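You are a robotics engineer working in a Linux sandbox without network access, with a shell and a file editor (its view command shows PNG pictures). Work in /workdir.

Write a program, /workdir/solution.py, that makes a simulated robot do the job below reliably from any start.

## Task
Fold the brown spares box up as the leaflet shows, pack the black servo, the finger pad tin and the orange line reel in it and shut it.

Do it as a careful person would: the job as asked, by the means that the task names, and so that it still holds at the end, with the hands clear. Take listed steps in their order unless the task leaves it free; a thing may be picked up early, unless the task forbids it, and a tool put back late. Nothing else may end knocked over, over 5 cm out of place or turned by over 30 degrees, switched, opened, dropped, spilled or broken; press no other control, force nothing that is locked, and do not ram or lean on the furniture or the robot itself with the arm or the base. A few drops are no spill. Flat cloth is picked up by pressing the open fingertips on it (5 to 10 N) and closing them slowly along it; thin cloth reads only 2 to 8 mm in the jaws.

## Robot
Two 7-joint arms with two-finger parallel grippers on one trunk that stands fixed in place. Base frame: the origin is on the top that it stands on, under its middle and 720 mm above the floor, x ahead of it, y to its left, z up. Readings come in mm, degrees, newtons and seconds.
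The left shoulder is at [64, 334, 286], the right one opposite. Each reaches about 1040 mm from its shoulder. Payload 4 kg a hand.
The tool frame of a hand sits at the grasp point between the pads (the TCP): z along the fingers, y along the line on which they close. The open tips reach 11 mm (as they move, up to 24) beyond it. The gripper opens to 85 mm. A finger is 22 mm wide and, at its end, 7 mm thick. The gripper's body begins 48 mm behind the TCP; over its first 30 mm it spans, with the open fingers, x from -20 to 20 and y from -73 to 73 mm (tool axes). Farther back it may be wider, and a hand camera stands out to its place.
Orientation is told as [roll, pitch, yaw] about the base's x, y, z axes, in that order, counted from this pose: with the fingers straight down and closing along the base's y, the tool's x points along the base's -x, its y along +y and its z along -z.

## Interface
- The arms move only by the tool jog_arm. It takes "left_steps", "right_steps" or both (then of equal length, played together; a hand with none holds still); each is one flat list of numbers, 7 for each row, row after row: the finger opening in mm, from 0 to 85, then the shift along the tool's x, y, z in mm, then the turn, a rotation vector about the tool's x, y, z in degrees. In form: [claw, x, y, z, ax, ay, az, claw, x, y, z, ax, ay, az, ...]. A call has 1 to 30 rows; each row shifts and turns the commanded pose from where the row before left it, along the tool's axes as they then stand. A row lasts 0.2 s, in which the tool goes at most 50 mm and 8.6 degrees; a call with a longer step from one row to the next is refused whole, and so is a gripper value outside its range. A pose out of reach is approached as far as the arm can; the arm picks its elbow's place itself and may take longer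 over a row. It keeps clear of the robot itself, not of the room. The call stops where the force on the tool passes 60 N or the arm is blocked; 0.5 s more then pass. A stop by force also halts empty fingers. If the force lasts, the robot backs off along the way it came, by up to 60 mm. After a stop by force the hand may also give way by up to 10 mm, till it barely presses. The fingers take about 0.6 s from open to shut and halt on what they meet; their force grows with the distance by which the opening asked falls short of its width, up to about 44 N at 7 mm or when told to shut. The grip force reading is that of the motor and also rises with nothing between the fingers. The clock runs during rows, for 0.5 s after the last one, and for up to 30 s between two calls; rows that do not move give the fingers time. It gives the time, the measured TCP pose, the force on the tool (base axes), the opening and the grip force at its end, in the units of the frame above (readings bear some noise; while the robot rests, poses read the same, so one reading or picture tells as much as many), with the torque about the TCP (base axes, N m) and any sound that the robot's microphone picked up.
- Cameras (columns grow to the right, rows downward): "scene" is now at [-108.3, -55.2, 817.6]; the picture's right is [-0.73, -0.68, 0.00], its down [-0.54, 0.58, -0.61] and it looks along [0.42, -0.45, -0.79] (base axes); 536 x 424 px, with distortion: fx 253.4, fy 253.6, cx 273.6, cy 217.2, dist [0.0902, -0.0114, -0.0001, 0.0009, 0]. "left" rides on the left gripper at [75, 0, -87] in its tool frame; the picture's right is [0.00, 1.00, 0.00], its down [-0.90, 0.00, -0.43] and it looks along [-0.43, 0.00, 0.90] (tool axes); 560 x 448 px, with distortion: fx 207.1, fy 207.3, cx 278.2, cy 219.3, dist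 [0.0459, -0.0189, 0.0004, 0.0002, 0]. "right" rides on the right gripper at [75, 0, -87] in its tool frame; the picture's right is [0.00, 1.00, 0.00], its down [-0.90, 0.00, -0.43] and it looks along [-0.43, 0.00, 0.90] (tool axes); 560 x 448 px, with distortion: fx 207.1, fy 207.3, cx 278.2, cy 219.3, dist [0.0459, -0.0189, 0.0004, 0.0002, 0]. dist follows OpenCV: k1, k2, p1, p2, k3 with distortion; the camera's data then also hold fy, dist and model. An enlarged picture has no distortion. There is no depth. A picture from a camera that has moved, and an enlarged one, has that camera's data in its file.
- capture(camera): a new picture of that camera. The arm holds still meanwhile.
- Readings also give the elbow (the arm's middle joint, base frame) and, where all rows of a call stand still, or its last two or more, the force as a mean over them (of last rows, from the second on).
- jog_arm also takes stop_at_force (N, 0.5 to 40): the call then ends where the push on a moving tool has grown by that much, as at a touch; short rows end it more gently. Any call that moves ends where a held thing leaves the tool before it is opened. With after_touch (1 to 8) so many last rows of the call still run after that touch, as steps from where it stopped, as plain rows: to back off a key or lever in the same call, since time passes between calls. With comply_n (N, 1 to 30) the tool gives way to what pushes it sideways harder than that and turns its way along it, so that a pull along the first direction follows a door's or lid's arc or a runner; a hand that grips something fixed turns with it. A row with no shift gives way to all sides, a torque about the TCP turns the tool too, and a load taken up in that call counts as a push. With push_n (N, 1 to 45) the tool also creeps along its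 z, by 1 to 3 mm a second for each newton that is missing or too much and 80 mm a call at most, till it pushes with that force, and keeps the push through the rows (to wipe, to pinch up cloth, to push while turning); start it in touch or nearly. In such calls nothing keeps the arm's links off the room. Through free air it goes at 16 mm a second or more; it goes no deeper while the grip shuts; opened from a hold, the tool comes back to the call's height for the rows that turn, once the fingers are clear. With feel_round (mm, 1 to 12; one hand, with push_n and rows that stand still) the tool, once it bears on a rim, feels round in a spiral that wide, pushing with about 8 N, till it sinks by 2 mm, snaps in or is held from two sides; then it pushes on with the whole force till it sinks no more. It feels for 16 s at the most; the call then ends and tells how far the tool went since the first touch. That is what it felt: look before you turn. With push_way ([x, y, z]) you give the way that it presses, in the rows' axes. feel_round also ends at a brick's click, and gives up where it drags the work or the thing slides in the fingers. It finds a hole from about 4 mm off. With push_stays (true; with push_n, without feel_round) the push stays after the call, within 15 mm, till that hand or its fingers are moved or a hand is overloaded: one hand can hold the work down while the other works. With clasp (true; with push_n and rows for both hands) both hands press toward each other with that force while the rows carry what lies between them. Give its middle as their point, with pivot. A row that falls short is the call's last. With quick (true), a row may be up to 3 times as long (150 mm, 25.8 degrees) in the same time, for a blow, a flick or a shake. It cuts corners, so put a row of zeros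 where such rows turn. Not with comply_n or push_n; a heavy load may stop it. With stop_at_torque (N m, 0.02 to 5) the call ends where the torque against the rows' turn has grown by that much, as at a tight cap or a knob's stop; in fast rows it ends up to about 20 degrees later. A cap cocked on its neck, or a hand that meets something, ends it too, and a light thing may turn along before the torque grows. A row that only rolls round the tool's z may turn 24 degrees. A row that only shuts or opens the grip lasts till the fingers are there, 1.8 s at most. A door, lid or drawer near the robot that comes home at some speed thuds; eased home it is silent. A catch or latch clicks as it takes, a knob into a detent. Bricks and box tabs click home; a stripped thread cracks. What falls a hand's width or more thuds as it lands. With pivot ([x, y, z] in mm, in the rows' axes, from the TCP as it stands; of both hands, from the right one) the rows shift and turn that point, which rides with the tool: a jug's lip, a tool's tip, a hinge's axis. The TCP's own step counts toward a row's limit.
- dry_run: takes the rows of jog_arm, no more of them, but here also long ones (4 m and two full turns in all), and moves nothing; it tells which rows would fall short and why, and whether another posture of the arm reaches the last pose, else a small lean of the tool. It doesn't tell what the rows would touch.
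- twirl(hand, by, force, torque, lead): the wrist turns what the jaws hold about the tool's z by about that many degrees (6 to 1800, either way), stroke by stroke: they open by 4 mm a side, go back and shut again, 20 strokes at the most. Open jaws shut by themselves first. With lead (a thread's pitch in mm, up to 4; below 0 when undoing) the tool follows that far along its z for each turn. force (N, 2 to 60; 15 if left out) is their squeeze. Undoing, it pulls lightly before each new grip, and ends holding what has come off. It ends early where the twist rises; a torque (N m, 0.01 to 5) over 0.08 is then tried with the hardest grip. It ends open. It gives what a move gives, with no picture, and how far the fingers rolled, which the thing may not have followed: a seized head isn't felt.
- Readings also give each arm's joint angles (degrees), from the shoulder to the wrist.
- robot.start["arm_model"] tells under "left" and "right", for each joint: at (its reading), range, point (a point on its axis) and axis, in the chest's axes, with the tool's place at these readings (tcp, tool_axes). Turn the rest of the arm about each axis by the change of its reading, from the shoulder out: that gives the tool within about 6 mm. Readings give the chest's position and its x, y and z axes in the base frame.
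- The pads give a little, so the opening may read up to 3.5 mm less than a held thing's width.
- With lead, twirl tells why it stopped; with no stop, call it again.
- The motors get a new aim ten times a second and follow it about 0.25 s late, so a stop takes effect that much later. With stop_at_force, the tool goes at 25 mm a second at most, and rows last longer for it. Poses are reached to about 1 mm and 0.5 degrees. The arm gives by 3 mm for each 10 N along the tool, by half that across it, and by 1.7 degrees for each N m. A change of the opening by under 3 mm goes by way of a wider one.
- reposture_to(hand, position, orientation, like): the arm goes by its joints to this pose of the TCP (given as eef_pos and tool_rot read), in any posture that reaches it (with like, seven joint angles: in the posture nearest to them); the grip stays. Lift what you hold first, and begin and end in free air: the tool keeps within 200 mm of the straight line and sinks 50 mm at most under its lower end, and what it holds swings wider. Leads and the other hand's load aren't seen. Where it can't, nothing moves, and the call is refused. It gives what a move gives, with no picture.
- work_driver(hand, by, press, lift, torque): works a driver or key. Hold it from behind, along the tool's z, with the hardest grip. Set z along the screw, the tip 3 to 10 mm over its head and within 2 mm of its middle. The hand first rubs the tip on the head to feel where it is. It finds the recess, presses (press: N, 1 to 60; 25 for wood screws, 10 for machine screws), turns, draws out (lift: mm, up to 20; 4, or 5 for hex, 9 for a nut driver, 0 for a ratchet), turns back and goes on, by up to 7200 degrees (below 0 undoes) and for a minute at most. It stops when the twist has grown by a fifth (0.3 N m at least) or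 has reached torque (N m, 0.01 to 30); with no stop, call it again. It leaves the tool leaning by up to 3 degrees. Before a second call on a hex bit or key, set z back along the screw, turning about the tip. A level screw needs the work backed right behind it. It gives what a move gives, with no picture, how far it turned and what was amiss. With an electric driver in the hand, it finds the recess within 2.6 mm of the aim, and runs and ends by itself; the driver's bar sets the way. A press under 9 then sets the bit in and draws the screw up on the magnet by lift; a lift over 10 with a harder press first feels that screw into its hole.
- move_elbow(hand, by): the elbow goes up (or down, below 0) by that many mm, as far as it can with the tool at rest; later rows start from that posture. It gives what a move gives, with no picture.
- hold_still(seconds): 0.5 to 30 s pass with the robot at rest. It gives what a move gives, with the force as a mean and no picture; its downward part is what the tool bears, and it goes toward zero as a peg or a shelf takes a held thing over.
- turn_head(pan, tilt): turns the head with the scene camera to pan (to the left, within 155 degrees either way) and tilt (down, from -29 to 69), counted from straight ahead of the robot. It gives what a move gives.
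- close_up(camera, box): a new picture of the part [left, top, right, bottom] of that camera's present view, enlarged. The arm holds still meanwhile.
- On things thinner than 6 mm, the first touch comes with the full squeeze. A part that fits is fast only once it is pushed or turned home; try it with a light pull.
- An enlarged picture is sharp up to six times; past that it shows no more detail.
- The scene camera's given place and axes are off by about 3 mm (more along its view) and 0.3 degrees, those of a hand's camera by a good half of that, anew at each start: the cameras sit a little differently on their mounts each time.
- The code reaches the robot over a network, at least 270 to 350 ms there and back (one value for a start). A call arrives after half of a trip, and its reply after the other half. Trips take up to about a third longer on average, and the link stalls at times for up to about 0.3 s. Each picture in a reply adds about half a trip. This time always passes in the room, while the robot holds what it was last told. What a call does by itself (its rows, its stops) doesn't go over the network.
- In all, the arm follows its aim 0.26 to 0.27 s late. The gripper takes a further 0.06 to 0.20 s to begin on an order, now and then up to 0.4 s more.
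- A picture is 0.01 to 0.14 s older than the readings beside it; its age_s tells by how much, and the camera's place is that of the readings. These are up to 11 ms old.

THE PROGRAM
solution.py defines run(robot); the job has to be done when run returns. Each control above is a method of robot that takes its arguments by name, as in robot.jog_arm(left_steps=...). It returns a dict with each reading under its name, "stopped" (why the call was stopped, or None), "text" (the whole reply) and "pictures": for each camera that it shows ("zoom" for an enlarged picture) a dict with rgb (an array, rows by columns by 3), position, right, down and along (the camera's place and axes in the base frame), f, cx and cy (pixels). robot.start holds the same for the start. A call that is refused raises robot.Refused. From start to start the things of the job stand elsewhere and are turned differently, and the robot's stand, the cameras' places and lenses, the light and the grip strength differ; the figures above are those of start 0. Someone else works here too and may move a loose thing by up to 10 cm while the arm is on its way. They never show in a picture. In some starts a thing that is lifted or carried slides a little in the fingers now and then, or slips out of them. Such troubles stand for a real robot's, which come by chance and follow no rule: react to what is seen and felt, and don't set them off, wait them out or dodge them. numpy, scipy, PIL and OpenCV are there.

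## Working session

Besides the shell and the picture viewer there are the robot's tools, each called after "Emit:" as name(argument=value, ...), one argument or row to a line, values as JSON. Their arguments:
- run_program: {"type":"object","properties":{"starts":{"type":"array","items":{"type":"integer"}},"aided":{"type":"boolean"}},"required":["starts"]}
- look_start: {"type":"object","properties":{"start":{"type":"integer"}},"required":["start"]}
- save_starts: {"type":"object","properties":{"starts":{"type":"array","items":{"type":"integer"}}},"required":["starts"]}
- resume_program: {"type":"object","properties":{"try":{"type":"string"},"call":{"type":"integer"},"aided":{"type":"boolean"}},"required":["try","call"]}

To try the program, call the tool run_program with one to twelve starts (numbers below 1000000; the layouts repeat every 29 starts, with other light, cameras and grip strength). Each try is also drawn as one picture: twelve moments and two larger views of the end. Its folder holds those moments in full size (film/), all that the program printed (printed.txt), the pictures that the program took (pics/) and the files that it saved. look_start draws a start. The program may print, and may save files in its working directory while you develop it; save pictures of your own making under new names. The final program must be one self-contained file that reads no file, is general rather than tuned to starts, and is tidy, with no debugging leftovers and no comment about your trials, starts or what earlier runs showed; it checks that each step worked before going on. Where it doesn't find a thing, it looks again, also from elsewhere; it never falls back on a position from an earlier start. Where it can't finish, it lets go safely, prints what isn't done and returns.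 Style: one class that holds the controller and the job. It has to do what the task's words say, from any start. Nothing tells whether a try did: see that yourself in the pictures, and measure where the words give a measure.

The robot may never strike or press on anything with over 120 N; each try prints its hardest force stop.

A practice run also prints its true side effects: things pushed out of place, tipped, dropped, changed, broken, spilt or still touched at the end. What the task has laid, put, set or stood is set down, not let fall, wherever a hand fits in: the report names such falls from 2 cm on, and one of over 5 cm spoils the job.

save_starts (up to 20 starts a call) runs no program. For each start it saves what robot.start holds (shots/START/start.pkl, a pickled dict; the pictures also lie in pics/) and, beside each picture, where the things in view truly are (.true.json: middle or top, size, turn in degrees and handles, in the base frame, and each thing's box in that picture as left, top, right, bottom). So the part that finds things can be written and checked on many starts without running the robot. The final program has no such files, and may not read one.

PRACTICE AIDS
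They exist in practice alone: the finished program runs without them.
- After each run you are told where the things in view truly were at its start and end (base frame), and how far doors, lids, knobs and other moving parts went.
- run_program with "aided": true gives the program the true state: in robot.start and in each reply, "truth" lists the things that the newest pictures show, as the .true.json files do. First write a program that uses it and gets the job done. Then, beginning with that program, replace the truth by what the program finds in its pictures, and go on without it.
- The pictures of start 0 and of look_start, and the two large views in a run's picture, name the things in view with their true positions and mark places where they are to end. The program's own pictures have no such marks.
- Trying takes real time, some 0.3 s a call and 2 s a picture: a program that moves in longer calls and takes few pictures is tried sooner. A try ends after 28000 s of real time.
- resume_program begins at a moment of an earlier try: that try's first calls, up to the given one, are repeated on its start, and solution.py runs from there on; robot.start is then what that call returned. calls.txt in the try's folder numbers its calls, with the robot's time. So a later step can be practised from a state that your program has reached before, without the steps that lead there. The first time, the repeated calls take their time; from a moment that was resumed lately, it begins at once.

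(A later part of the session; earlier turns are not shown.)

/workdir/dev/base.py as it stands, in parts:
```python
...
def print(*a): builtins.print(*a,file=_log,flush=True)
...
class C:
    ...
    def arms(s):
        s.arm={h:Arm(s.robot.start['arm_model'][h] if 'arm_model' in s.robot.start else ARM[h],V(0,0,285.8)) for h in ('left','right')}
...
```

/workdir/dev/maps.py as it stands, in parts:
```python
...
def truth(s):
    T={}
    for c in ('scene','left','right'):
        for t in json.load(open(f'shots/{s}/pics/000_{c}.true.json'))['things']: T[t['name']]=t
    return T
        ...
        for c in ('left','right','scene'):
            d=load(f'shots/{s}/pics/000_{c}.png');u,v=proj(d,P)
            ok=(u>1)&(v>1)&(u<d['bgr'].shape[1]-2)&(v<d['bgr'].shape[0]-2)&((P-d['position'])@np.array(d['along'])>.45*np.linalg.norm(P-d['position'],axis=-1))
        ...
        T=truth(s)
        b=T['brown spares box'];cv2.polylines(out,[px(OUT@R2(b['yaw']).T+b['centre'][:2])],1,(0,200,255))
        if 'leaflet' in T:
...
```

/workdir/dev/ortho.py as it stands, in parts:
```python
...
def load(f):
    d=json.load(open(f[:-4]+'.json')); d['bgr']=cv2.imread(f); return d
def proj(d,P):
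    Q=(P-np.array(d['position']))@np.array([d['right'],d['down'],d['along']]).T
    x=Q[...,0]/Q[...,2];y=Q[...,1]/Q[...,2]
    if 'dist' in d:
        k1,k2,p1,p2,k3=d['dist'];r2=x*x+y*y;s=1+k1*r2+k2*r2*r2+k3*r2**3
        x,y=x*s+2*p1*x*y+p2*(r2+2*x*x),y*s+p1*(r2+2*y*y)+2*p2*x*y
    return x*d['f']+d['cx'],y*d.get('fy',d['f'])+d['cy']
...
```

View /tmp/a.png

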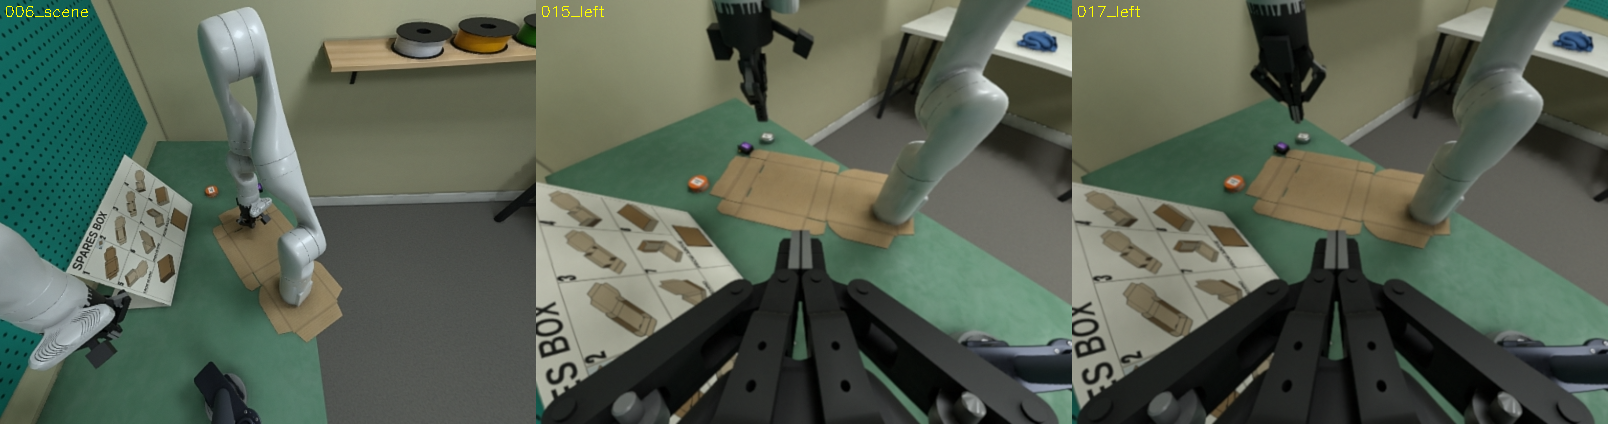

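```bash
cd /workdir; cat > /tmp/h.py <<'E'
import sys; sys.path.insert(0,'dev'); from ortho import *
ims=[]
for f,p,sg in (('015',(379.4,-402.8,250.8),1),('017',(380.8,-399.9,250),1)):
    d=load(f'runs/019_start0/pics/{f}_left.png');S=3
    xs=np.arange(140,-140,-1/S);zs=np.arange(200,-40,-1/S)
    P=np.stack(np.broadcast_arrays(p[0]+xs[None,:],p[1],p[2]+zs[:,None]),-1);u,v=proj(d,P)
    im=cv2.convertScaleAbs(cv2.remap(d['bgr'],u.astype('f4'),v.astype('f4'),cv2.INTER_CUBIC),alpha=1.8)
    for x in range(-120,121,20): c=int((140-x)*S);cv2.line(im,(c,0),(c,720),(0,90,0));cv2.putText(im,str(-x),(c-10,700),0,.4,(0,255,255))
    for z in range(-20,200,20): c=int((200-z)*S);cv2.line(im,(0,c),(840,c),(0,90,0));cv2.putText(im,str(z),(2,c),0,.4,(0,255,255))
    ims.append(im)
cv2.imwrite('/tmp/a.png',np.hstack(ims))
E
python /tmp/h.py
```

```text
(no output)
```

View /tmp/a.png

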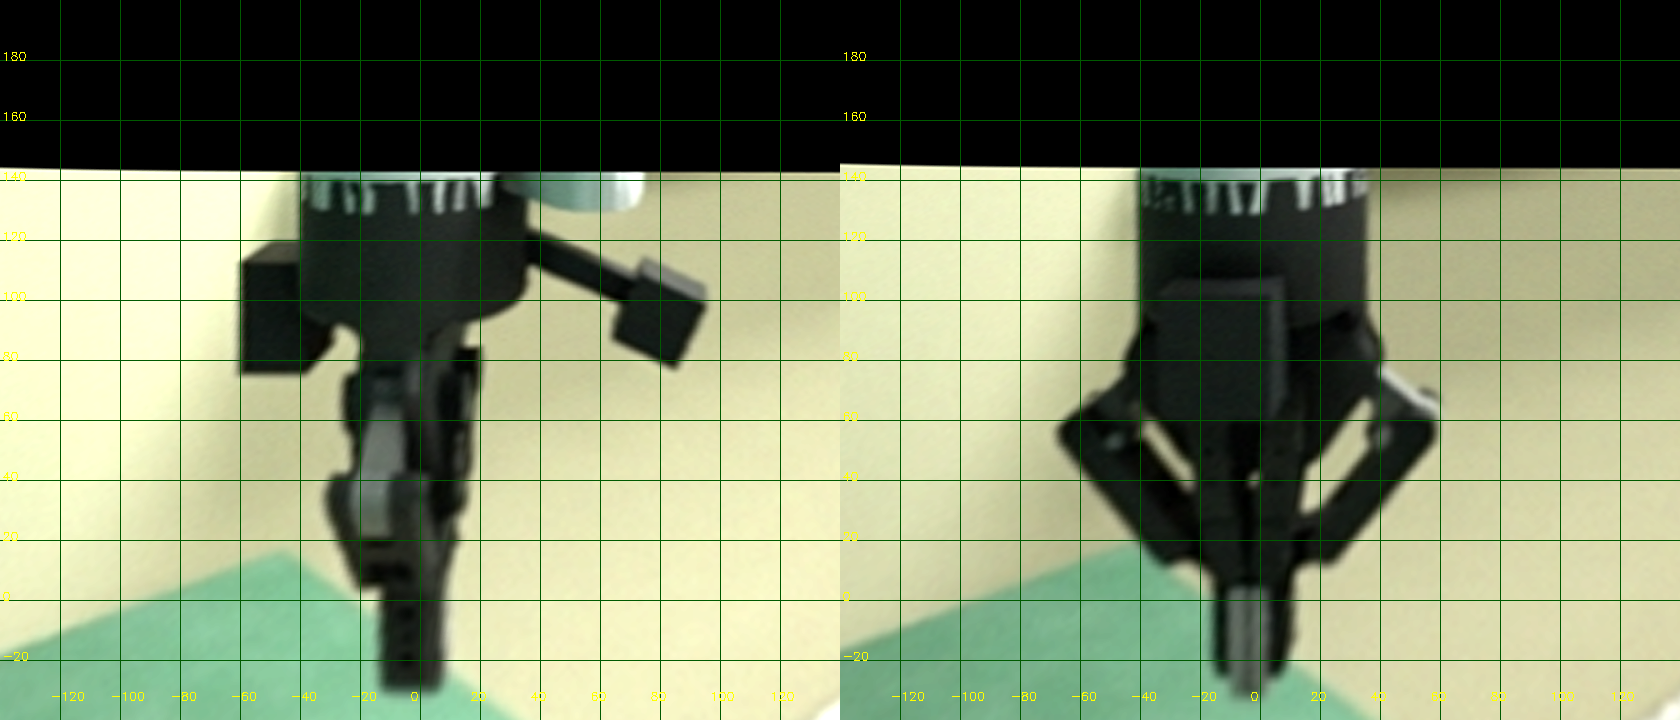

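```bash
cd /workdir
python dev/maps.py "[1,2,3,5,8,9,13,16,17,20,21,23,25]"; python - <<'E'
import pickle,numpy as np
for s in range(0,29,2):
    d=pickle.load(open(f'/workdir/shots/{s}/start.pkl','rb')); p=d['pictures']['scene']
    print(s,np.round(p['position']),d['head pan, tilt'],round(p['f']),p['rgb'].shape[:2],np.round(d['left_eef_pos']),np.round(d['left_tool_rot']),np.round(d['right_eef_pos']),np.round(d['right_tool_rot']),np.round(d['left_joint angles']),np.round(d['right_joint angles']),np.round(d['arm_model']['left']['point'][0]))
print(d.keys(),p.keys())
E
```

```text
0 [-108.  -55.  818.] [-46.9, 52.4] 253 (424, 536) [375. -30. 286.] [0. 0. 0.] [ 212. -780.  244.] [0. 0. 0.] [ 48.  24.  -0.  79.   0.  76. 131.] [-54.  26.  26.  86. -12.  70. -98.] [  60.  330. -128.]
2 [-104.  -23.  804.] [-22.2, 64.8] 194 (424, 536) [440. 133. 284.] [0. 0. 0.] [ 479. -256.  272.] [0. 0. 0.] [ -3.  23. -44.  88.  16.  75. 137.] [-26.  27. -54.  90.  22.  74. 149.] [  60.  330. -128.]
4 [-92. -34. 821.] [-26.9, 50.6] 192 (424, 536) [375. -28. 276.] [0. 0. 0.] [ 212. -780.  245.] [0. 0. 0.] [ 48.  24.  -0.  81.   0.  75. 131.] [-54.  26.  26.  86. -12.  70. -98.] [  60.  330. -128.]
6 [-97. -27. 811.] [-23.5, 58.5] 237 (424, 536) [376.  -6. 319.] [0. 0. 0.] [ 212. -780.  244.] [0. 0. 0.] [ 48.  21.   3.  78.  -1.  81. 134.] [-52.  27.  31.  86. -14.  71. -96.] [  60.  330. -128.]
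8 [-106.  -13.  800.] [-13.7, 68.8] 262 (424, 536) [421. 185. 288.] [0. 0. 0.] [ 482. -251.  329.] [ 0. -0.  0.] [ -8.  16. -38.  95.  10.  73. 147.] [-32.  32. -73.  81.  31.  88. 141.] [  60.  330. -128.]
10 [-106.  -60.  827.] [-48.0, 46.3] 207 (424, 536) [376.  -8. 283.] [0. 0. 0.] [ 499. -335.  244.] [0. 0. 0.] [ 42.  23.  -7.  83.   3.  75. 131.] [-30.  27. -43.  91.  19.  69. 163.] [  60.  330. -128.]
12 [-114.  -42.  806.] [-42.1, 63.4] 266 (424, 536) [538. -75. 285.] [0. 0. 0.] [ 499. -335.  244.] [0. 0. 0.] [ 34.  50. -22.  36.  17.  96. 133.] [-31.  28. -46.  91.  21.  70. 161.] [  60.  330. -128.]
14 [-99. -39. 816.] [-32.2, 54.6] 240 (424, 536) [453. -76. 342.] [0. 0. 0.] [ 499. -335.  244.] [0. 0. 0.] [ 55.  37.  21.  48. -13.  96. 141.] [  36.   27.   55.   94.  -23.   71. -156.] [  60.  330. -128.]
16 [-101.   -5.  803.] [-5.0, 66.0] 200 (424, 536) [543.   6. 325.] [0. 0. 0.] [ 420. -466.  263.] [0. 0. 0.] [ 27.  41. -17.  45.  11.  95. 140.] [  21.   18.   55.  101.  -15.   69. -142.] [  60.  330. -128.]
18 [-100.  -35.  812.] [-30.2, 57.5] 266 (424, 536) [375. -29. 245.] [0. 0. 0.] [ 212. -780.  245.] [0. 0. 0.] [ 41.  26. -12.  84.   6.  70. 126.] [-56.  26.  24.  86. -11.  70. -99.] [  60.  330. -128.]
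20 [-97.  10. 806.] [9.5, 62.7] 223 (424, 536) [430. 164. 302.] [0. 0. 0.] [ 486. -313.  309.] [ 0. -0.  0.] [ -4.  18. -37.  90.  11.  76. 145.] [-41.  33. -73.  85.  32.  85. 148.] [  60.  330. -128.]
22 [-98. -29. 811.] [-25.0, 58.6] 211 (424, 536) [542. -41. 332.] [0. 0. 0.] [ 499. -336.  244.] [0. 0. 0.] [ 39.  45.   6.  34.  -4. 101. 144.] [-44.  50. -87.  91.  50.  87. 135.] [  60.  330. -128.]
24 [-102.  -33.  810.] [-29.7, 59.9] 272 (424, 536) [369. -73. 341.] [0. 0. 0.] [ 499. -336.  244.] [0. 0. 0.] [ 48.  28.  -7.  64.   3.  88. 125.] [-35.  30. -53.  91.  25.  71. 157.] [  60.  330. -128.]
26 [-103.  -38.  811.] [-33.7, 58.3] 255 (424, 536) [536. -88. 312.] [0. 0. 0.] [ 499. -335.  244.] [ 0. -0.  0.] [ 41.  51.   0.  26.   0. 103. 139.] [-40.  35. -64.  91.  32.  75. 151.] [  60.  330. -128.]
28 [-102.  -30.  808.] [-26.9, 61.1] 224 (424, 536) [374. -37. 279.] [0. 0. 0.] [ 499. -335.  244.] [0. 0. 0.] [ 48.  25.  -2.  79.   1.  76. 130.] [-22.  24. -30.  92.  13.  68. 169.] [  60.  330. -128.]
dict_keys(['stopped', 'text', 'time', 'left_eef_pos', 'left_tool_rot', 'left_wrist_force', 'left_wrist_torque', 'left_gripper_width', 'left_grip_force', 'left_joint angles', 'left_elbow', 'right_eef_pos', 'right_tool_rot', 'right_wrist_force', 'right_wrist_torque', 'right_gripper_width', 'right_grip_force', 'right_joint angles', 'right_elbow', 'chest position', 'chest axes', 'head pan, tilt', 'pictures', 'arm_model']) dict_keys(['position', 'right', 'down', 'along', 'f', 'cx', 'cy', 'fy', 'dist', 'model', 'age_s', 'rgb'])
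```

View /tmp/a.png

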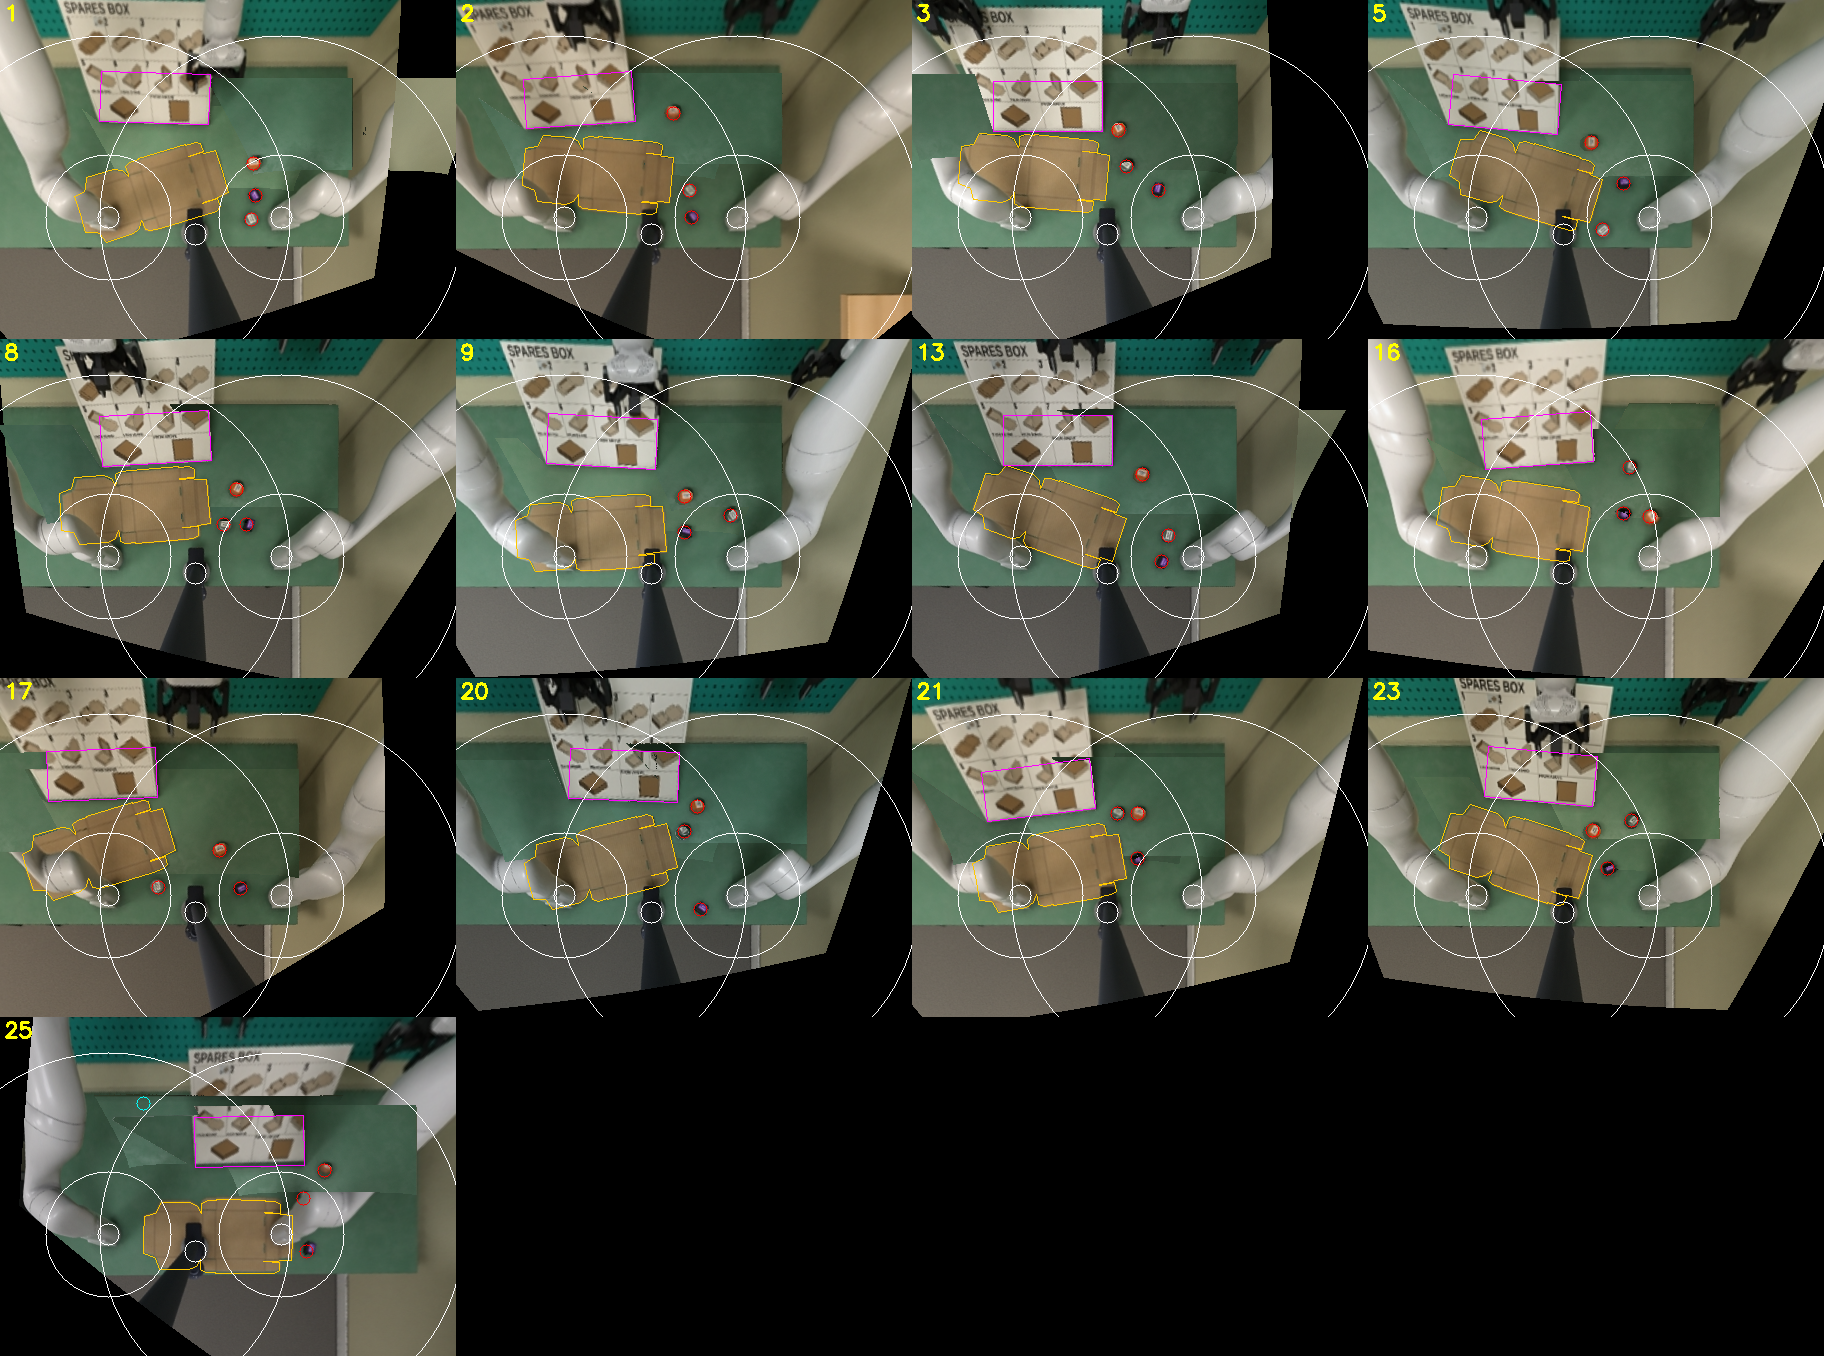

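```bash
cd /workdir; cat > /tmp/col.py <<'E'
import sys; sys.path.insert(0,'dev'); from maps import *
np.set_printoptions(precision=2,suppress=True,linewidth=200)
H=np.zeros((400,400)); ims=[]
for s in range(29):
    T=truth(s); b=T['brown spares box']; row=[]
    for c in ('scene','left','right'):
        d=load(f'shots/{s}/pics/000_{c}.png'); im=cv2.blur(d['bgr'].astype('f4'),(3,3))+4
        a=np.log(im[...,1]/im[...,2]); bb=np.log(im[...,1]/im[...,0])
        ok=im.max(-1)>35
        H+=np.histogram2d(a[ok],bb[ok],400,[[-1.5,1.5],[-1,2]])[0]
        g=(a>.2)&(a<.75)&(bb>.15)&ok; br=(a<-.12)&(a>-.45)&(bb>.3)&(bb<.8)&ok
        row+=[np.median(a[g]),np.median(bb[g]),np.median(im[g][:,1]),np.median(a[br]) if br.sum()>500 else 0,np.median(bb[br]) if br.sum()>500 else 0]
    if s%3==0: print(s,np.array(row))
im=cv2.applyColorMap(np.uint8(np.log1p(H)/np.log1p(H.max())*255),cv2.COLORMAP_JET); im=cv2.resize(im,(800,800))
for v in np.arange(-1.5,1.6,.25): y=int((v+1.5)/3*800); cv2.line(im,(0,y),(800,y),(255,255,255)); cv2.putText(im,f'a{v}',(0,y-2),0,.4,(255,255,255))
for v in np.arange(-1,2,.25): y=int((v+1)/3*800); cv2.line(im,(y,0),(y,800),(255,255,255)); cv2.putText(im,f'{v}',(y,790),0,.4,(255,255,255))
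cv2.imwrite('/tmp/a.png',im)
E
python /tmp/col.py
```

```text
0 [ 0.41  0.21 97.89 -0.14  0.34  0.36  0.23 96.78 -0.15  0.34  0.27  0.32 91.67 -0.24  0.39]
3 [  0.32   0.24 112.33  -0.18   0.34   0.31   0.22 107.44  -0.19   0.33   0.31   0.27  87.44  -0.21   0.35]
6 [  0.33   0.25  97.11  -0.18   0.35   0.32   0.28 100.    -0.18   0.38   0.32   0.29 104.44  -0.18   0.38]
9 [  0.34   0.21 113.56  -0.16   0.32   0.29   0.25 108.44  -0.2    0.35   0.35   0.24  95.78   0.     0.  ]
12 [  0.3    0.26  94.89  -0.21   0.35   0.31   0.24 103.    -0.2    0.37   0.36   0.21  88.    -0.16   0.35]
15 [  0.37   0.23 101.33  -0.14   0.33   0.3    0.25  93.56  -0.2    0.37   0.3    0.26  98.78  -0.21   0.37]
18 [ 0.31  0.26 99.67 -0.2   0.37  0.33  0.25 96.78 -0.17  0.35  0.28  0.28 99.67 -0.22  0.37]
21 [  0.3    0.26 106.67  -0.2    0.36   0.3    0.26  82.44  -0.21   0.36   0.33   0.26  97.78  -0.17   0.34]
24 [ 0.34  0.2  87.89 -0.19  0.32  0.36  0.18 88.78 -0.17  0.31  0.36  0.23 91.89 -0.17  0.34]
27 [  0.37   0.25  92.33  -0.15   0.35   0.33   0.26 116.22  -0.15   0.37   0.34   0.27 109.78  -0.16   0.37]
```

View /tmp/a.png

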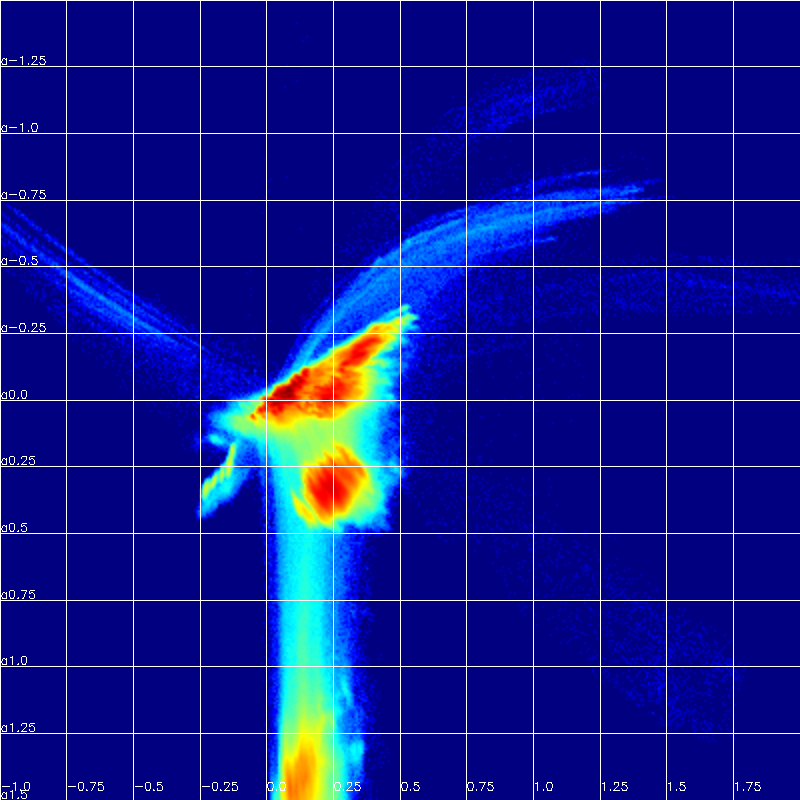

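```bash
cd /workdir; mkdir -p src; cat > src/a_head.py <<'E'
"""Folds the spares box, packs the servo, the tin and the reel in it and shuts it.

Lengths are in mm, angles in degrees, forces in N. The box frame has its origin in the
middle of the box floor, x to the right, y toward the lid and z up.
"""
import itertools

import cv2
import numpy as np
from scipy.spatial.transform import Rotation

X, Y, Z = np.eye(3)
DOWN = np.diag([-1.0, 1.0, -1.0])
HANDS = ("left", "right")
OTHER = {"left": "right", "right": "left"}

# Arm and hand. Balls are x, y, z, radius in the tool frame; the first four are the fingers.
UPPER_ARM, FOREARM, WRIST_TO_TCP = 421.0, 314.0, 309.5
TIP = np.array([11.0, 6.3, 24.2])
HAND_BALLS = np.array([
    (0, 3, 12, 13), (0, -3, 12, 13), (0, 3, -8, 15), (0, -3, -8, 15),
    (0, 20, -28, 20), (0, -20, -28, 20), (0, 42, -58, 24), (0, -42, -58, 24),
    (0, 0, -62, 26), (0, 0, -105, 43), (77, 0, -95, 24), (-40, 0, -95, 25), (0, 0, -155, 45),
    (50, 0, -152, 31), (0, 0, -205, 46), (0, 0, -258, 47), (0, 0, -310, 50)], float)
BALL_SPREAD = np.array([.5, -.5, .5, -.5, .45, -.45, .12, -.12] + [0] * 9)
LEAFLET = (210.0, 96.5, 265.0)

# The blank: panel -> (parent, a point of its crease, direction away from the parent, outline).
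CARD = 3.0
PANELS = {
    "floor": (None, (0, 0), (0, 1), [(-91.5, -96.5), (91.5, -96.5), (91.5, 96.5), (-91.5, 96.5)]),
    "front wall": ("floor", (0, -96.5), (0, -1), [(-93, -96.5), (-93, -145.7), (93, -145.7), (93, -96.5)]),
    "wall top": ("front wall", (0, -145.7), (0, -1), [(-91, -145.7), (-88.5, -152.3), (88.5, -152.3), (91, -145.7)]),
    "inner wall": ("wall top", (0, -152.3), (0, -1), [(-88.5, -152.3), (-86, -199.2), (86, -199.2), (88.5, -152.3)]),
    "back wall": ("floor", (0, 96.5), (0, 1), [(-91.5, 96.5), (91.5, 96.5), (91.5, 145.9), (-91.5, 145.9)]),
    "lid": ("back wall", (0, 145.9), (0, 1), [(-88, 145.9), (88, 145.9), (88, 329), (-88, 329)]),
    "lid flap": ("lid", (0, 329), (0, 1), [(-83, 329), (83, 329), (72, 371), (-72, 371)]),
}
for _name, _s in (("right", 1), ("left", -1)):
    for _panel, _parent, _point, _out, _outline in (
            ("side", "floor", (91.5, 0), (1, 0), [(91.5, -93.3), (140.7, -93.3), (140.7, 93.3), (91.5, 93.3)]),
            ("front ear", _name + " side", (116.5, -93.3), (0, -1),
             [(94.5, -93.3), (94.5, -153), (128, -153), (138.5, -133), (138.5, -93.3)]),
            ("back ear", _name + " side", (116.5, 93.3), (0, 1),
             [(94.5, 93.3), (138.5, 93.3), (138.5, 130), (128, 149.5), (94.5, 149.5)]),
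            ("lid wing", "lid", (87.5, 250), (1, 0),
             [(87.5, 152), (103, 156), (117, 167), (126, 182), (129, 197), (129, 307), (87.5, 323)])):
        PANELS[f"{_name} {_panel}"] = (_parent, (_s * _point[0], _point[1]), (_s * _out[0], _out[1]),
                                       [(_s * x, y) for x, y in _outline][::_s])


def vec(*parts):
    return np.array(parts, float)


def unit(v):
    return v / np.maximum(np.linalg.norm(v, axis=-1, keepdims=True), 1e-9)


def turn(axis, angle):
    """Rotation matrices about an axis; axis and angle may be stacks."""
    return Rotation.from_rotvec(unit(np.asarray(axis, float)) * np.radians(angle)[..., None]).as_matrix()


def dot(a, b):
    return (a * b).sum(-1)


def apply(R, v):
    return (R @ v[..., None])[..., 0]


def wrap(angle):
    return (angle + 180) % 360 - 180


class Stuck(Exception):
    """A step could not be done."""

E
cat > src/c_plan.py <<'E'
    # ------------------------------------------------------------------ room and clearance

    def arm_shape(self, hand, p, R, width=0.0):
        """Balls that fill the arm at these tool poses, and how far it is inside its joint ranges."""
        shoulder, tool = self.shoulder[hand], R[..., 2]
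        wrist = p - WRIST_TO_TCP * tool
        span = wrist - shoulder
        length = np.linalg.norm(span, axis=-1)
        ahead = unit(span * (1, 1, 0))
        bend = np.clip((UPPER_ARM ** 2 + length ** 2 - FOREARM ** 2) / (2 * UPPER_ARM * length), -1, 1)
        tilt = np.pi / 2 - np.arcsin(span[..., 2] / length) - np.arccos(bend)
        elbow = shoulder + UPPER_ARM * (np.sin(tilt)[..., None] * ahead + np.cos(tilt)[..., None] * Z)
        fore = unit(wrist - elbow)
        hinge = unit(np.cross(fore, tool))
        swing = np.degrees(np.arccos(np.clip(dot(hinge, np.cross(Z, ahead)), -1, 1)))
        pitch = np.degrees(np.arccos(np.clip(dot(fore, tool), -1, 1)))
        roll = np.degrees(np.arccos(np.clip(-dot(hinge, R[..., 1]), -1, 1)))
        ease = np.minimum.reduce([length - 258, 712 - length, 2 * (112 - pitch), 2 * (pitch - 6), 95 - swing,
                                  162 - roll, 3 * (np.degrees(tilt) + 2)])
        local = HAND_BALLS[:, :3] + np.outer(BALL_SPREAD * width, Y)
        share = vec(.25, .5, .75, 1)[:, None]
        balls = np.concatenate([p[..., None, :] + local @ np.swapaxes(R, -1, -2),
                                wrist[..., None, :] + share * (elbow - wrist)[..., None, :],
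                                elbow[..., None, :] + share[:3] * (shoulder - elbow)[..., None, :]], -2)
        return balls, ease

    def leaflet_gap(self, points):
        """Distance of points from the A-shaped leaflet."""
        half, foot, top = LEAFLET
        local = (points - self.leaflet[0]) @ self.leaflet[1]
        y, z = np.abs(local[..., 1]), local[..., 2]
        slope = np.hypot(foot, top)
        across = (y * top + (z - top) * foot) / slope
        beyond = np.maximum(((z - top) * top - y * foot) / slope, 0)
        side = np.where(beyond > 0, np.hypot(across, beyond), across)
        end = np.abs(local[..., 0]) - half
        return np.where((side > 0) & (end > 0), np.hypot(side, end), np.maximum(side, end))

    def trunk_gap(self, points):
        """Distance of points from the camera mast and the feet of both arms."""
        gaps = []
        for a, b, radius in self.posts:
            t = np.clip(dot(points - a, b - a) / dot(b - a, b - a), 0, 1)
            gaps.append(np.linalg.norm(points - a - t[..., None] * (b - a), axis=-1) - radius)
        return np.minimum.reduce(gaps)

    def table_gaps(self, points):
        """Distances of points inside the table's edges; the last edge is the open one at the robot."""
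        return self.table[:, 2] - points[..., :2] @ self.table[:, :2].T

    def room_gap(self, hand, balls):
        """Least distance of an arm from the leaflet, the walls, the table top and the trunk."""
        n = len(HAND_BALLS)
        gap = self.leaflet_gap(balls) - self.radii - 8
        gap[..., :n + 4] = np.minimum(gap[..., :n + 4], self.trunk_gap(balls[..., :n + 4, :]) - self.radii[:n + 4])
        gap[..., 4:] = np.minimum(gap[..., 4:], balls[..., 4:, 2] - self.radii[4:])
        keep = self.radii + np.clip(balls[..., 2] - 400, 0, 80)
        keep = np.minimum(keep[..., None], self.table_gaps(self.shoulder[hand])[:3] - 40)
        return np.minimum(gap, (self.table_gaps(balls)[..., :3] - keep).min(-1)).min(-1)

    def ball_gap(self, a, b):
        """Least distance between two sets of arm balls."""
        n = a.shape[-2]
        square = dot(a, a)[..., :, None] + dot(b, b)[..., None, :] - 2 * a @ np.swapaxes(b, -1, -2)
        return (np.sqrt(np.maximum(square, 0)) - self.radii[:n, None] - self.radii[:n]).min((-1, -2))

    @staticmethod
    def panel_frames(angles):
        """For each panel, the turn and shift that take it from the flat blank to its folded place."""
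        frames = {"floor": (np.eye(3), np.zeros(3))}
        for name, (parent, point, out, _) in PANELS.items():
            if parent:
                R0, t0 = frames[parent]
                R, pivot = turn(np.cross((*out, 0), Z), angles.get(name, 0.0)), vec(*point, CARD / 2)
                frames[name] = R0 @ R, t0 + R0 @ (pivot - R @ pivot)
        return frames

    def card_gap(self, balls, angles, skip=()):
        """Least distance of arm balls, given in the box frame, from the panels that stand up."""
        gap = np.full(balls.shape[:-2], 999.0)
        for name, (R, t) in self.panel_frames(angles).items():
            if name not in skip and np.abs(R - np.eye(3)).max() > .05:
                outline = np.array(PANELS[name][3])
                low, high = vec(*outline.min(0), 0), vec(*outline.max(0), CARD)
                local = (balls - t) @ R
                away = np.linalg.norm(local - np.clip(local, low, high), axis=-1)
                gap = np.minimum(gap, (away - self.radii[:balls.shape[-2]]).min(-1))
        return gap

    @staticmethod
    def hand_balls(p, R, width=0.0):
        local = HAND_BALLS[:, :3] + np.outer(BALL_SPREAD * width, Y)
        return p[..., None, :] + local @ np.swapaxes(R, -1, -2)

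    # ------------------------------------------------------------------ ways to hold and to push

    @staticmethod
    def tool_turn(heading, lean):
        """Tool axes with the camera toward heading and the wrist leant along the vector lean, by its length."""
        lean = np.asarray(lean, float)
        tilt = np.radians(np.stack([-lean[..., 1], lean[..., 0], 0 * lean[..., 0]], -1))
        return Rotation.from_rotvec(tilt).as_matrix() @ turn(Z, np.asarray(heading) + 180.0) @ DOWN

    @staticmethod
    def tip_offset(R, out=None):
        """From the spot that the shut fingertips touch to the TCP: on a floor, or on an edge that faces out."""
        corners = R @ (TIP * [(1, 1, 1), (1, -1, 1), (-1, 1, 1), (-1, -1, 1)]).T
        offset = -R[..., 2] * TIP[2]
        offset[..., 2] = -corners[..., 2, :].min(-1)
        if out is not None:
            offset = offset - out * (dot(offset, out) + (out @ corners).min(-1))[..., None]
        return offset

    def holds(self, spots, angles, count=260, most=30):
        """A fixed random choice of ways to press on these spots of the card."""
        rng = np.random.default_rng(1)
        n = count * 4
        spot = np.array(spots, float)[rng.integers(len(spots), size=n)]
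        way, size = rng.uniform(0, 2 * np.pi, n), most * np.sqrt(rng.uniform(0, 1, n))
        R = self.tool_turn(rng.integers(8, size=n) * 45.0, size[:, None] * np.stack([np.cos(way), np.sin(way)], 1))
        p = spot + self.tip_offset(R)
        free = np.flatnonzero(self.card_gap(self.hand_balls(p, R), angles) > 5)[:count]
        return dict(spot=spot[free], p=p[free], R=R[free], cost=(size[free] / 12) ** 2)

    def pair_up(self, push, hold, angles, skip, line=None):
        """A step: its pushes, its holds, and how well each push goes with each hold."""
        pushing = self.hand_balls(push["p"], push["R"][:, None], push.get("width", 0))
        holding = self.hand_balls(hold["p"], hold["R"])
        gap = np.array([self.ball_gap(balls[:, None], holding).min(0) for balls in pushing])
        gap = np.minimum(gap, 10 + 3 * self.card_gap(pushing, angles, skip).min(1)[:, None])
        cost = push["cost"][:, None] + hold["cost"]
        if line is not None:
            off = np.abs(dot(push["spot"][:, None] - hold["spot"], line))
            gap, cost = np.where(off <= 25, gap, -99), cost + (off / 15) ** 2
        return dict(push=push, hold=hold, gap=gap, cost=cost)

    def flap_step(self, name, angles):
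        """Ways to lift a long flap by its edge and to fold it right over."""
        parent, point, out, outline = PANELS[name]
        point, out = vec(*point, 0), vec(*out, 0)
        along = np.cross(Z, out)
        depth = (np.array(outline) @ out[:2]).max() - point @ out
        stations = np.linspace(-1, 1, 5) * (36 if "wing" in name else 60 if "side" in name else 45)
        station, flip, lean = np.array(list(itertools.product(stations, (0, 180), (-24, -12, 0, 12, 24)))).T
        R = self.tool_turn(np.degrees(np.arctan2(out[1], out[0])) + flip, lean[:, None] * along[:2] + out[:2])
        spot = point + station[:, None] * along
        keys = np.array([(depth + 12) * out + Z, (depth + 12) * out + 60 * Z, -36 * out + 6 * Z, -30 * out + 75 * Z])
        push = dict(spot=spot, R=R, p=(spot + self.tip_offset(R, out))[:, None] + keys,
                    cost=(lean / 12) ** 2 + (station / 60) ** 2)
        spots = [point + s * along - d * out + CARD * Z for s in stations for d in (105, 125, 140, 155)]
        return dict(self.pair_up(push, self.holds(spots, angles), angles, [name], along), depth=depth)

    def ear_step(self, name, angles):
        """Ways to sweep an ear round its crease into the box."""
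        heading, lx, ly = np.array(list(itertools.product(np.arange(0, 360, 45), (-13, 0, 13), (-13, 0, 13)))).T
        R = self.tool_turn(heading, np.stack([lx, ly], 1))
        path = self.ear_path(name)
        keys = np.array([path[0] + 45 * Z, path[0], path[len(path) // 2], path[-1], path[-1] + 45 * Z])
        push = dict(R=R, p=np.broadcast_to(keys, (len(R), 5, 3)).copy(), cost=(lx / 9) ** 2 + (ly / 9) ** 2)
        spots = [(x, y, CARD) for x in (-45, 0, 45) for y in (-70, -35, 0, 35, 70)]
        return self.pair_up(push, self.holds(spots, angles), angles, [name, PANELS[name][0]])

    @staticmethod
    def ear_path(name):
        """TCP path, in the box frame, that sweeps an ear."""
        _, point, out, _ = PANELS[name]
        side, end = np.sign(point[0]), out[1]
        angle = np.radians(np.linspace(-45, 128, 14))
        return np.stack([side * (90 - 41 * np.sin(angle)), end * (93.3 + 41 * np.cos(angle)), 42 + 0 * angle], 1)

    def front_step(self, angles):
        """Ways to lift the front strip, roll it over the ears and pinch it home."""
        station, flip, lean = np.array(list(itertools.product((-15, 0, 15), (0, 180), (-14, -7, 0, 7, 14)))).T
        R = self.tool_turn(flip, lean[:, None] * X[:2] - 1.5 * Y[:2])
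        spot = station[:, None] * X
        keys = vec((0, -211, 1), (0, -211, 60), (0, -100, 80), (0, -70, 20))
        push = dict(spot=spot, R=R, p=(spot + self.tip_offset(R, -Y))[:, None] + keys, cost=(lean / 7) ** 2, width=20)
        spots = [(x, y, CARD) for x in (-30, -15, 0, 15, 30) for y in (35, 55, 70)]
        return self.pair_up(push, self.holds(spots, angles), angles, ["front wall", "wall top", "inner wall"], X)

    def rate_step(self, step, place, enough=-99.0):
        """The best way to do a step with the box at this place: score, pushing hand, push and hold."""
        origin, axes = place
        push, hold = step["push"], step["hold"]
        best = (-99.0, None, None, None)
        for hand in HANDS:
            pushing, ease = self.arm_shape(hand, origin + push["p"] @ axes.T, axes @ push["R"][:, None])
            can_push = ease.min(1)
            i = np.flatnonzero(can_push > enough)
            can_push = np.minimum(can_push[i], self.room_gap(hand, pushing[i]).min(1)) if len(i) else i
            if not len(i) or can_push.max() <= enough:
                continue
            holding, ease = self.arm_shape(OTHER[hand], origin + hold["p"] @ axes.T, axes @ hold["R"])
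            j = np.flatnonzero(ease > enough)
            if not len(j):
                continue
            can_hold = np.minimum(ease[j], self.room_gap(OTHER[hand], holding[j]))
            gap = np.minimum(np.minimum(can_push[:, None], can_hold), step["gap"][np.ix_(i, j)])
            cost = step["cost"][np.ix_(i, j)]
            score = np.minimum(gap, 35) - cost
            a, b = np.unravel_index(np.argsort(-score, axis=None)[:24], score.shape)
            apart = self.ball_gap(pushing[i[a]], holding[j[b]][:, None]).min(1) - 10
            score = np.minimum(np.minimum(gap[a, b], apart), 35) - cost[a, b]
            k = np.argmax(score)
            if score[k] > best[0]:
                best = (score[k], hand, i[a[k]], j[b[k]])
        return best

E
cat > src/d_see.py <<'E'
    # ------------------------------------------------------------------ seeing

    @staticmethod
    def project(picture, points):
        """Pixel columns and rows of base frame points, and whether they are in the picture."""
        local = (points - picture["position"]) @ np.array([picture["right"], picture["down"], picture["along"]]).T
        depth = np.maximum(local[..., 2], 1.0)
        x, y = local[..., 0] / depth, local[..., 1] / depth
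        r2 = x * x + y * y
        k1, k2, p1, p2, k3 = picture.get("dist") or (0,) * 5
        gain = 1 + r2 * (k1 + r2 * (k2 + r2 * k3))
        u = (x * gain + 2 * p1 * x * y + p2 * (r2 + 2 * x * x)) * picture["f"] + picture["cx"]
        v = (y * gain + p1 * (r2 + 2 * y * y) + 2 * p2 * x * y) * picture.get("fy", picture["f"]) + picture["cy"]
        rows, columns = picture["rgb"].shape[:2]
        return u, v, (local[..., 2] > 1) & (r2 < 3) & (u > 1) & (v > 1) & (u < columns - 2) & (v < rows - 2)

    @staticmethod
    def colours(picture):
        """Masks of the kinds of colour, judged against the green of the table."""
        if "masks" not in picture:
            rgb = cv2.GaussianBlur(picture["rgb"].astype(np.float32), (0, 0), .7) + 4
            a, b = np.log(rgb[..., 1] / rgb[..., 0]), np.log(rgb[..., 1] / rgb[..., 2])
            green = (a > .18) & (a < .55) & (b > .1) & (rgb[..., 1] > 45)
            a0, b0, g0 = [np.median(c[green]) for c in (a, b, rgb[..., 1])] if green.sum() > 2000 else (.33, .25, 100)
            a, b, light = a - a0, b - b0, rgb.max(-1) / g0
            table = (np.abs(a) < .15) & (np.abs(b) < .15) & (light > .3)
            picture["masks"] = dict(
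                table=table, a=a, b=b, light=light,
                card=(a < -.42) & (a > -.7) & (b > .03) & (b < .36) & (light > .3),
                white=(np.abs(a + .34) < .1) & (b < -.07) & (b > -.35) & (light > .9),
                orange=(a < -.8) & (b > .3), purple=(a < -.5) & (b < -.5))
        return picture["masks"]

    def sample(self, picture, image, points):
        """Values of an image of this picture at base frame points; zero outside it."""
        u, v, inside = self.project(picture, points)
        rows, columns = image.shape
        return image[np.clip(v + .5, 0, rows - 1).astype(int), np.clip(u + .5, 0, columns - 1).astype(int)] * inside

    def find_table(self, pictures):
        """The table top as four edges (outward normal, offset), the one at the robot last."""
        axis = np.arange(-1200, 1400, 8.0)
        grid = np.stack(np.broadcast_arrays(axis[:, None], axis, 0.0), -1)
        top = np.zeros(grid.shape[:2], bool)
        for picture in pictures:
            top |= self.sample(picture, self.colours(picture)["table"], grid)
        top = cv2.morphologyEx(top.astype(np.uint8), cv2.MORPH_OPEN, np.ones((5, 5), np.uint8))
        count, labels, stats, _ = cv2.connectedComponentsWithStats(top)
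        points = grid[np.isin(labels, [i for i in range(1, count) if stats[i, 4] > 400])][:, :2]
        if len(points) < 2000:
            raise Stuck("the table top was not seen")
        angles = np.radians(np.arange(0, 90, .5))[:, None] + np.arange(4) * np.pi / 2
        normals = np.stack([np.cos(angles), np.sin(angles)], -1)
        offsets = np.percentile(normals @ points[::3].T, 99.7, axis=-1) + 4
        best = np.argmin((offsets[:, 0] + offsets[:, 2]) * (offsets[:, 1] + offsets[:, 3]))
        edges = np.c_[normals[best], offsets[best]]
        self.table = edges[np.argsort(-edges[:, 2])]

E
cat > src/b_init.py <<'E'

class BoxJob:
    """Controls both arms and does the job."""

    def __init__(self, robot):
        self.robot = robot
        self.reply = start = robot.start
        chest = np.array(start["chest position"])
        self.shoulder = {hand: chest + vec(*start["arm_model"][hand]["point"][0][:2], 0) for hand in HANDS}
        head = np.array(start["pictures"]["scene"]["position"])
        self.posts = [(s * (1, 1, 0), s, 52) for s in self.shoulder.values()]
        self.posts += [(vec(0, 0, 0), vec(0, 0, 90), 50), (vec(-10, 0, 110), vec(35, 0, 110), 40),
                       (vec(0, 0, 110), head, 25)]
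        self.radii = np.r_[HAND_BALLS[:, 3], [47] * 3, [52] * 4]
        self.table = self.leaflet = self.place = None
        self.angles = {}

E
cat > dev/off.py <<'E'
import sys,pickle,json,time,types
sys.path.insert(0,'/workdir/dev')
import glob
src=''.join(open(f).read() for f in sorted(glob.glob('/workdir/src/*.py')))
exec(src)
from maps import truth
np.set_printoptions(precision=1,suppress=True,linewidth=200)
def job(s):
    j=BoxJob(types.SimpleNamespace(start=pickle.load(open(f'/workdir/shots/{s}/start.pkl','rb'))))
    j.T=T=truth(s); j.find_table(list(j.robot.start['pictures'].values()))
    t=T['leaflet']; j.leaflet=(vec(*t['centre'][:2],0),turn(Z,t['yaw']))
    t=T['brown spares box']; j.place=(vec(*t['centre'][:2],0),turn(Z,t['yaw']))
    return j
E
cat > /tmp/t.py <<'E'
from off import *
for s in range(29):
    j=job(s); print(s,[(round(np.degrees(np.arctan2(e[1],e[0]))),round(e[2])) for e in j.table], np.round(j.table_gaps(j.leaflet[0])))
E
PYTHONPATH=dev python /tmp/t.py
```

```text
Traceback (most recent call last):
  File "/tmp/t.py", line 1, in <module>
    from off import *
  File "/workdir/dev/off.py", line 5, in <module>
    exec(src)
    ~~~~^^^^^
  File "<string>", line 8, in <module>
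ModuleNotFoundError: No module named 'cv2'
```

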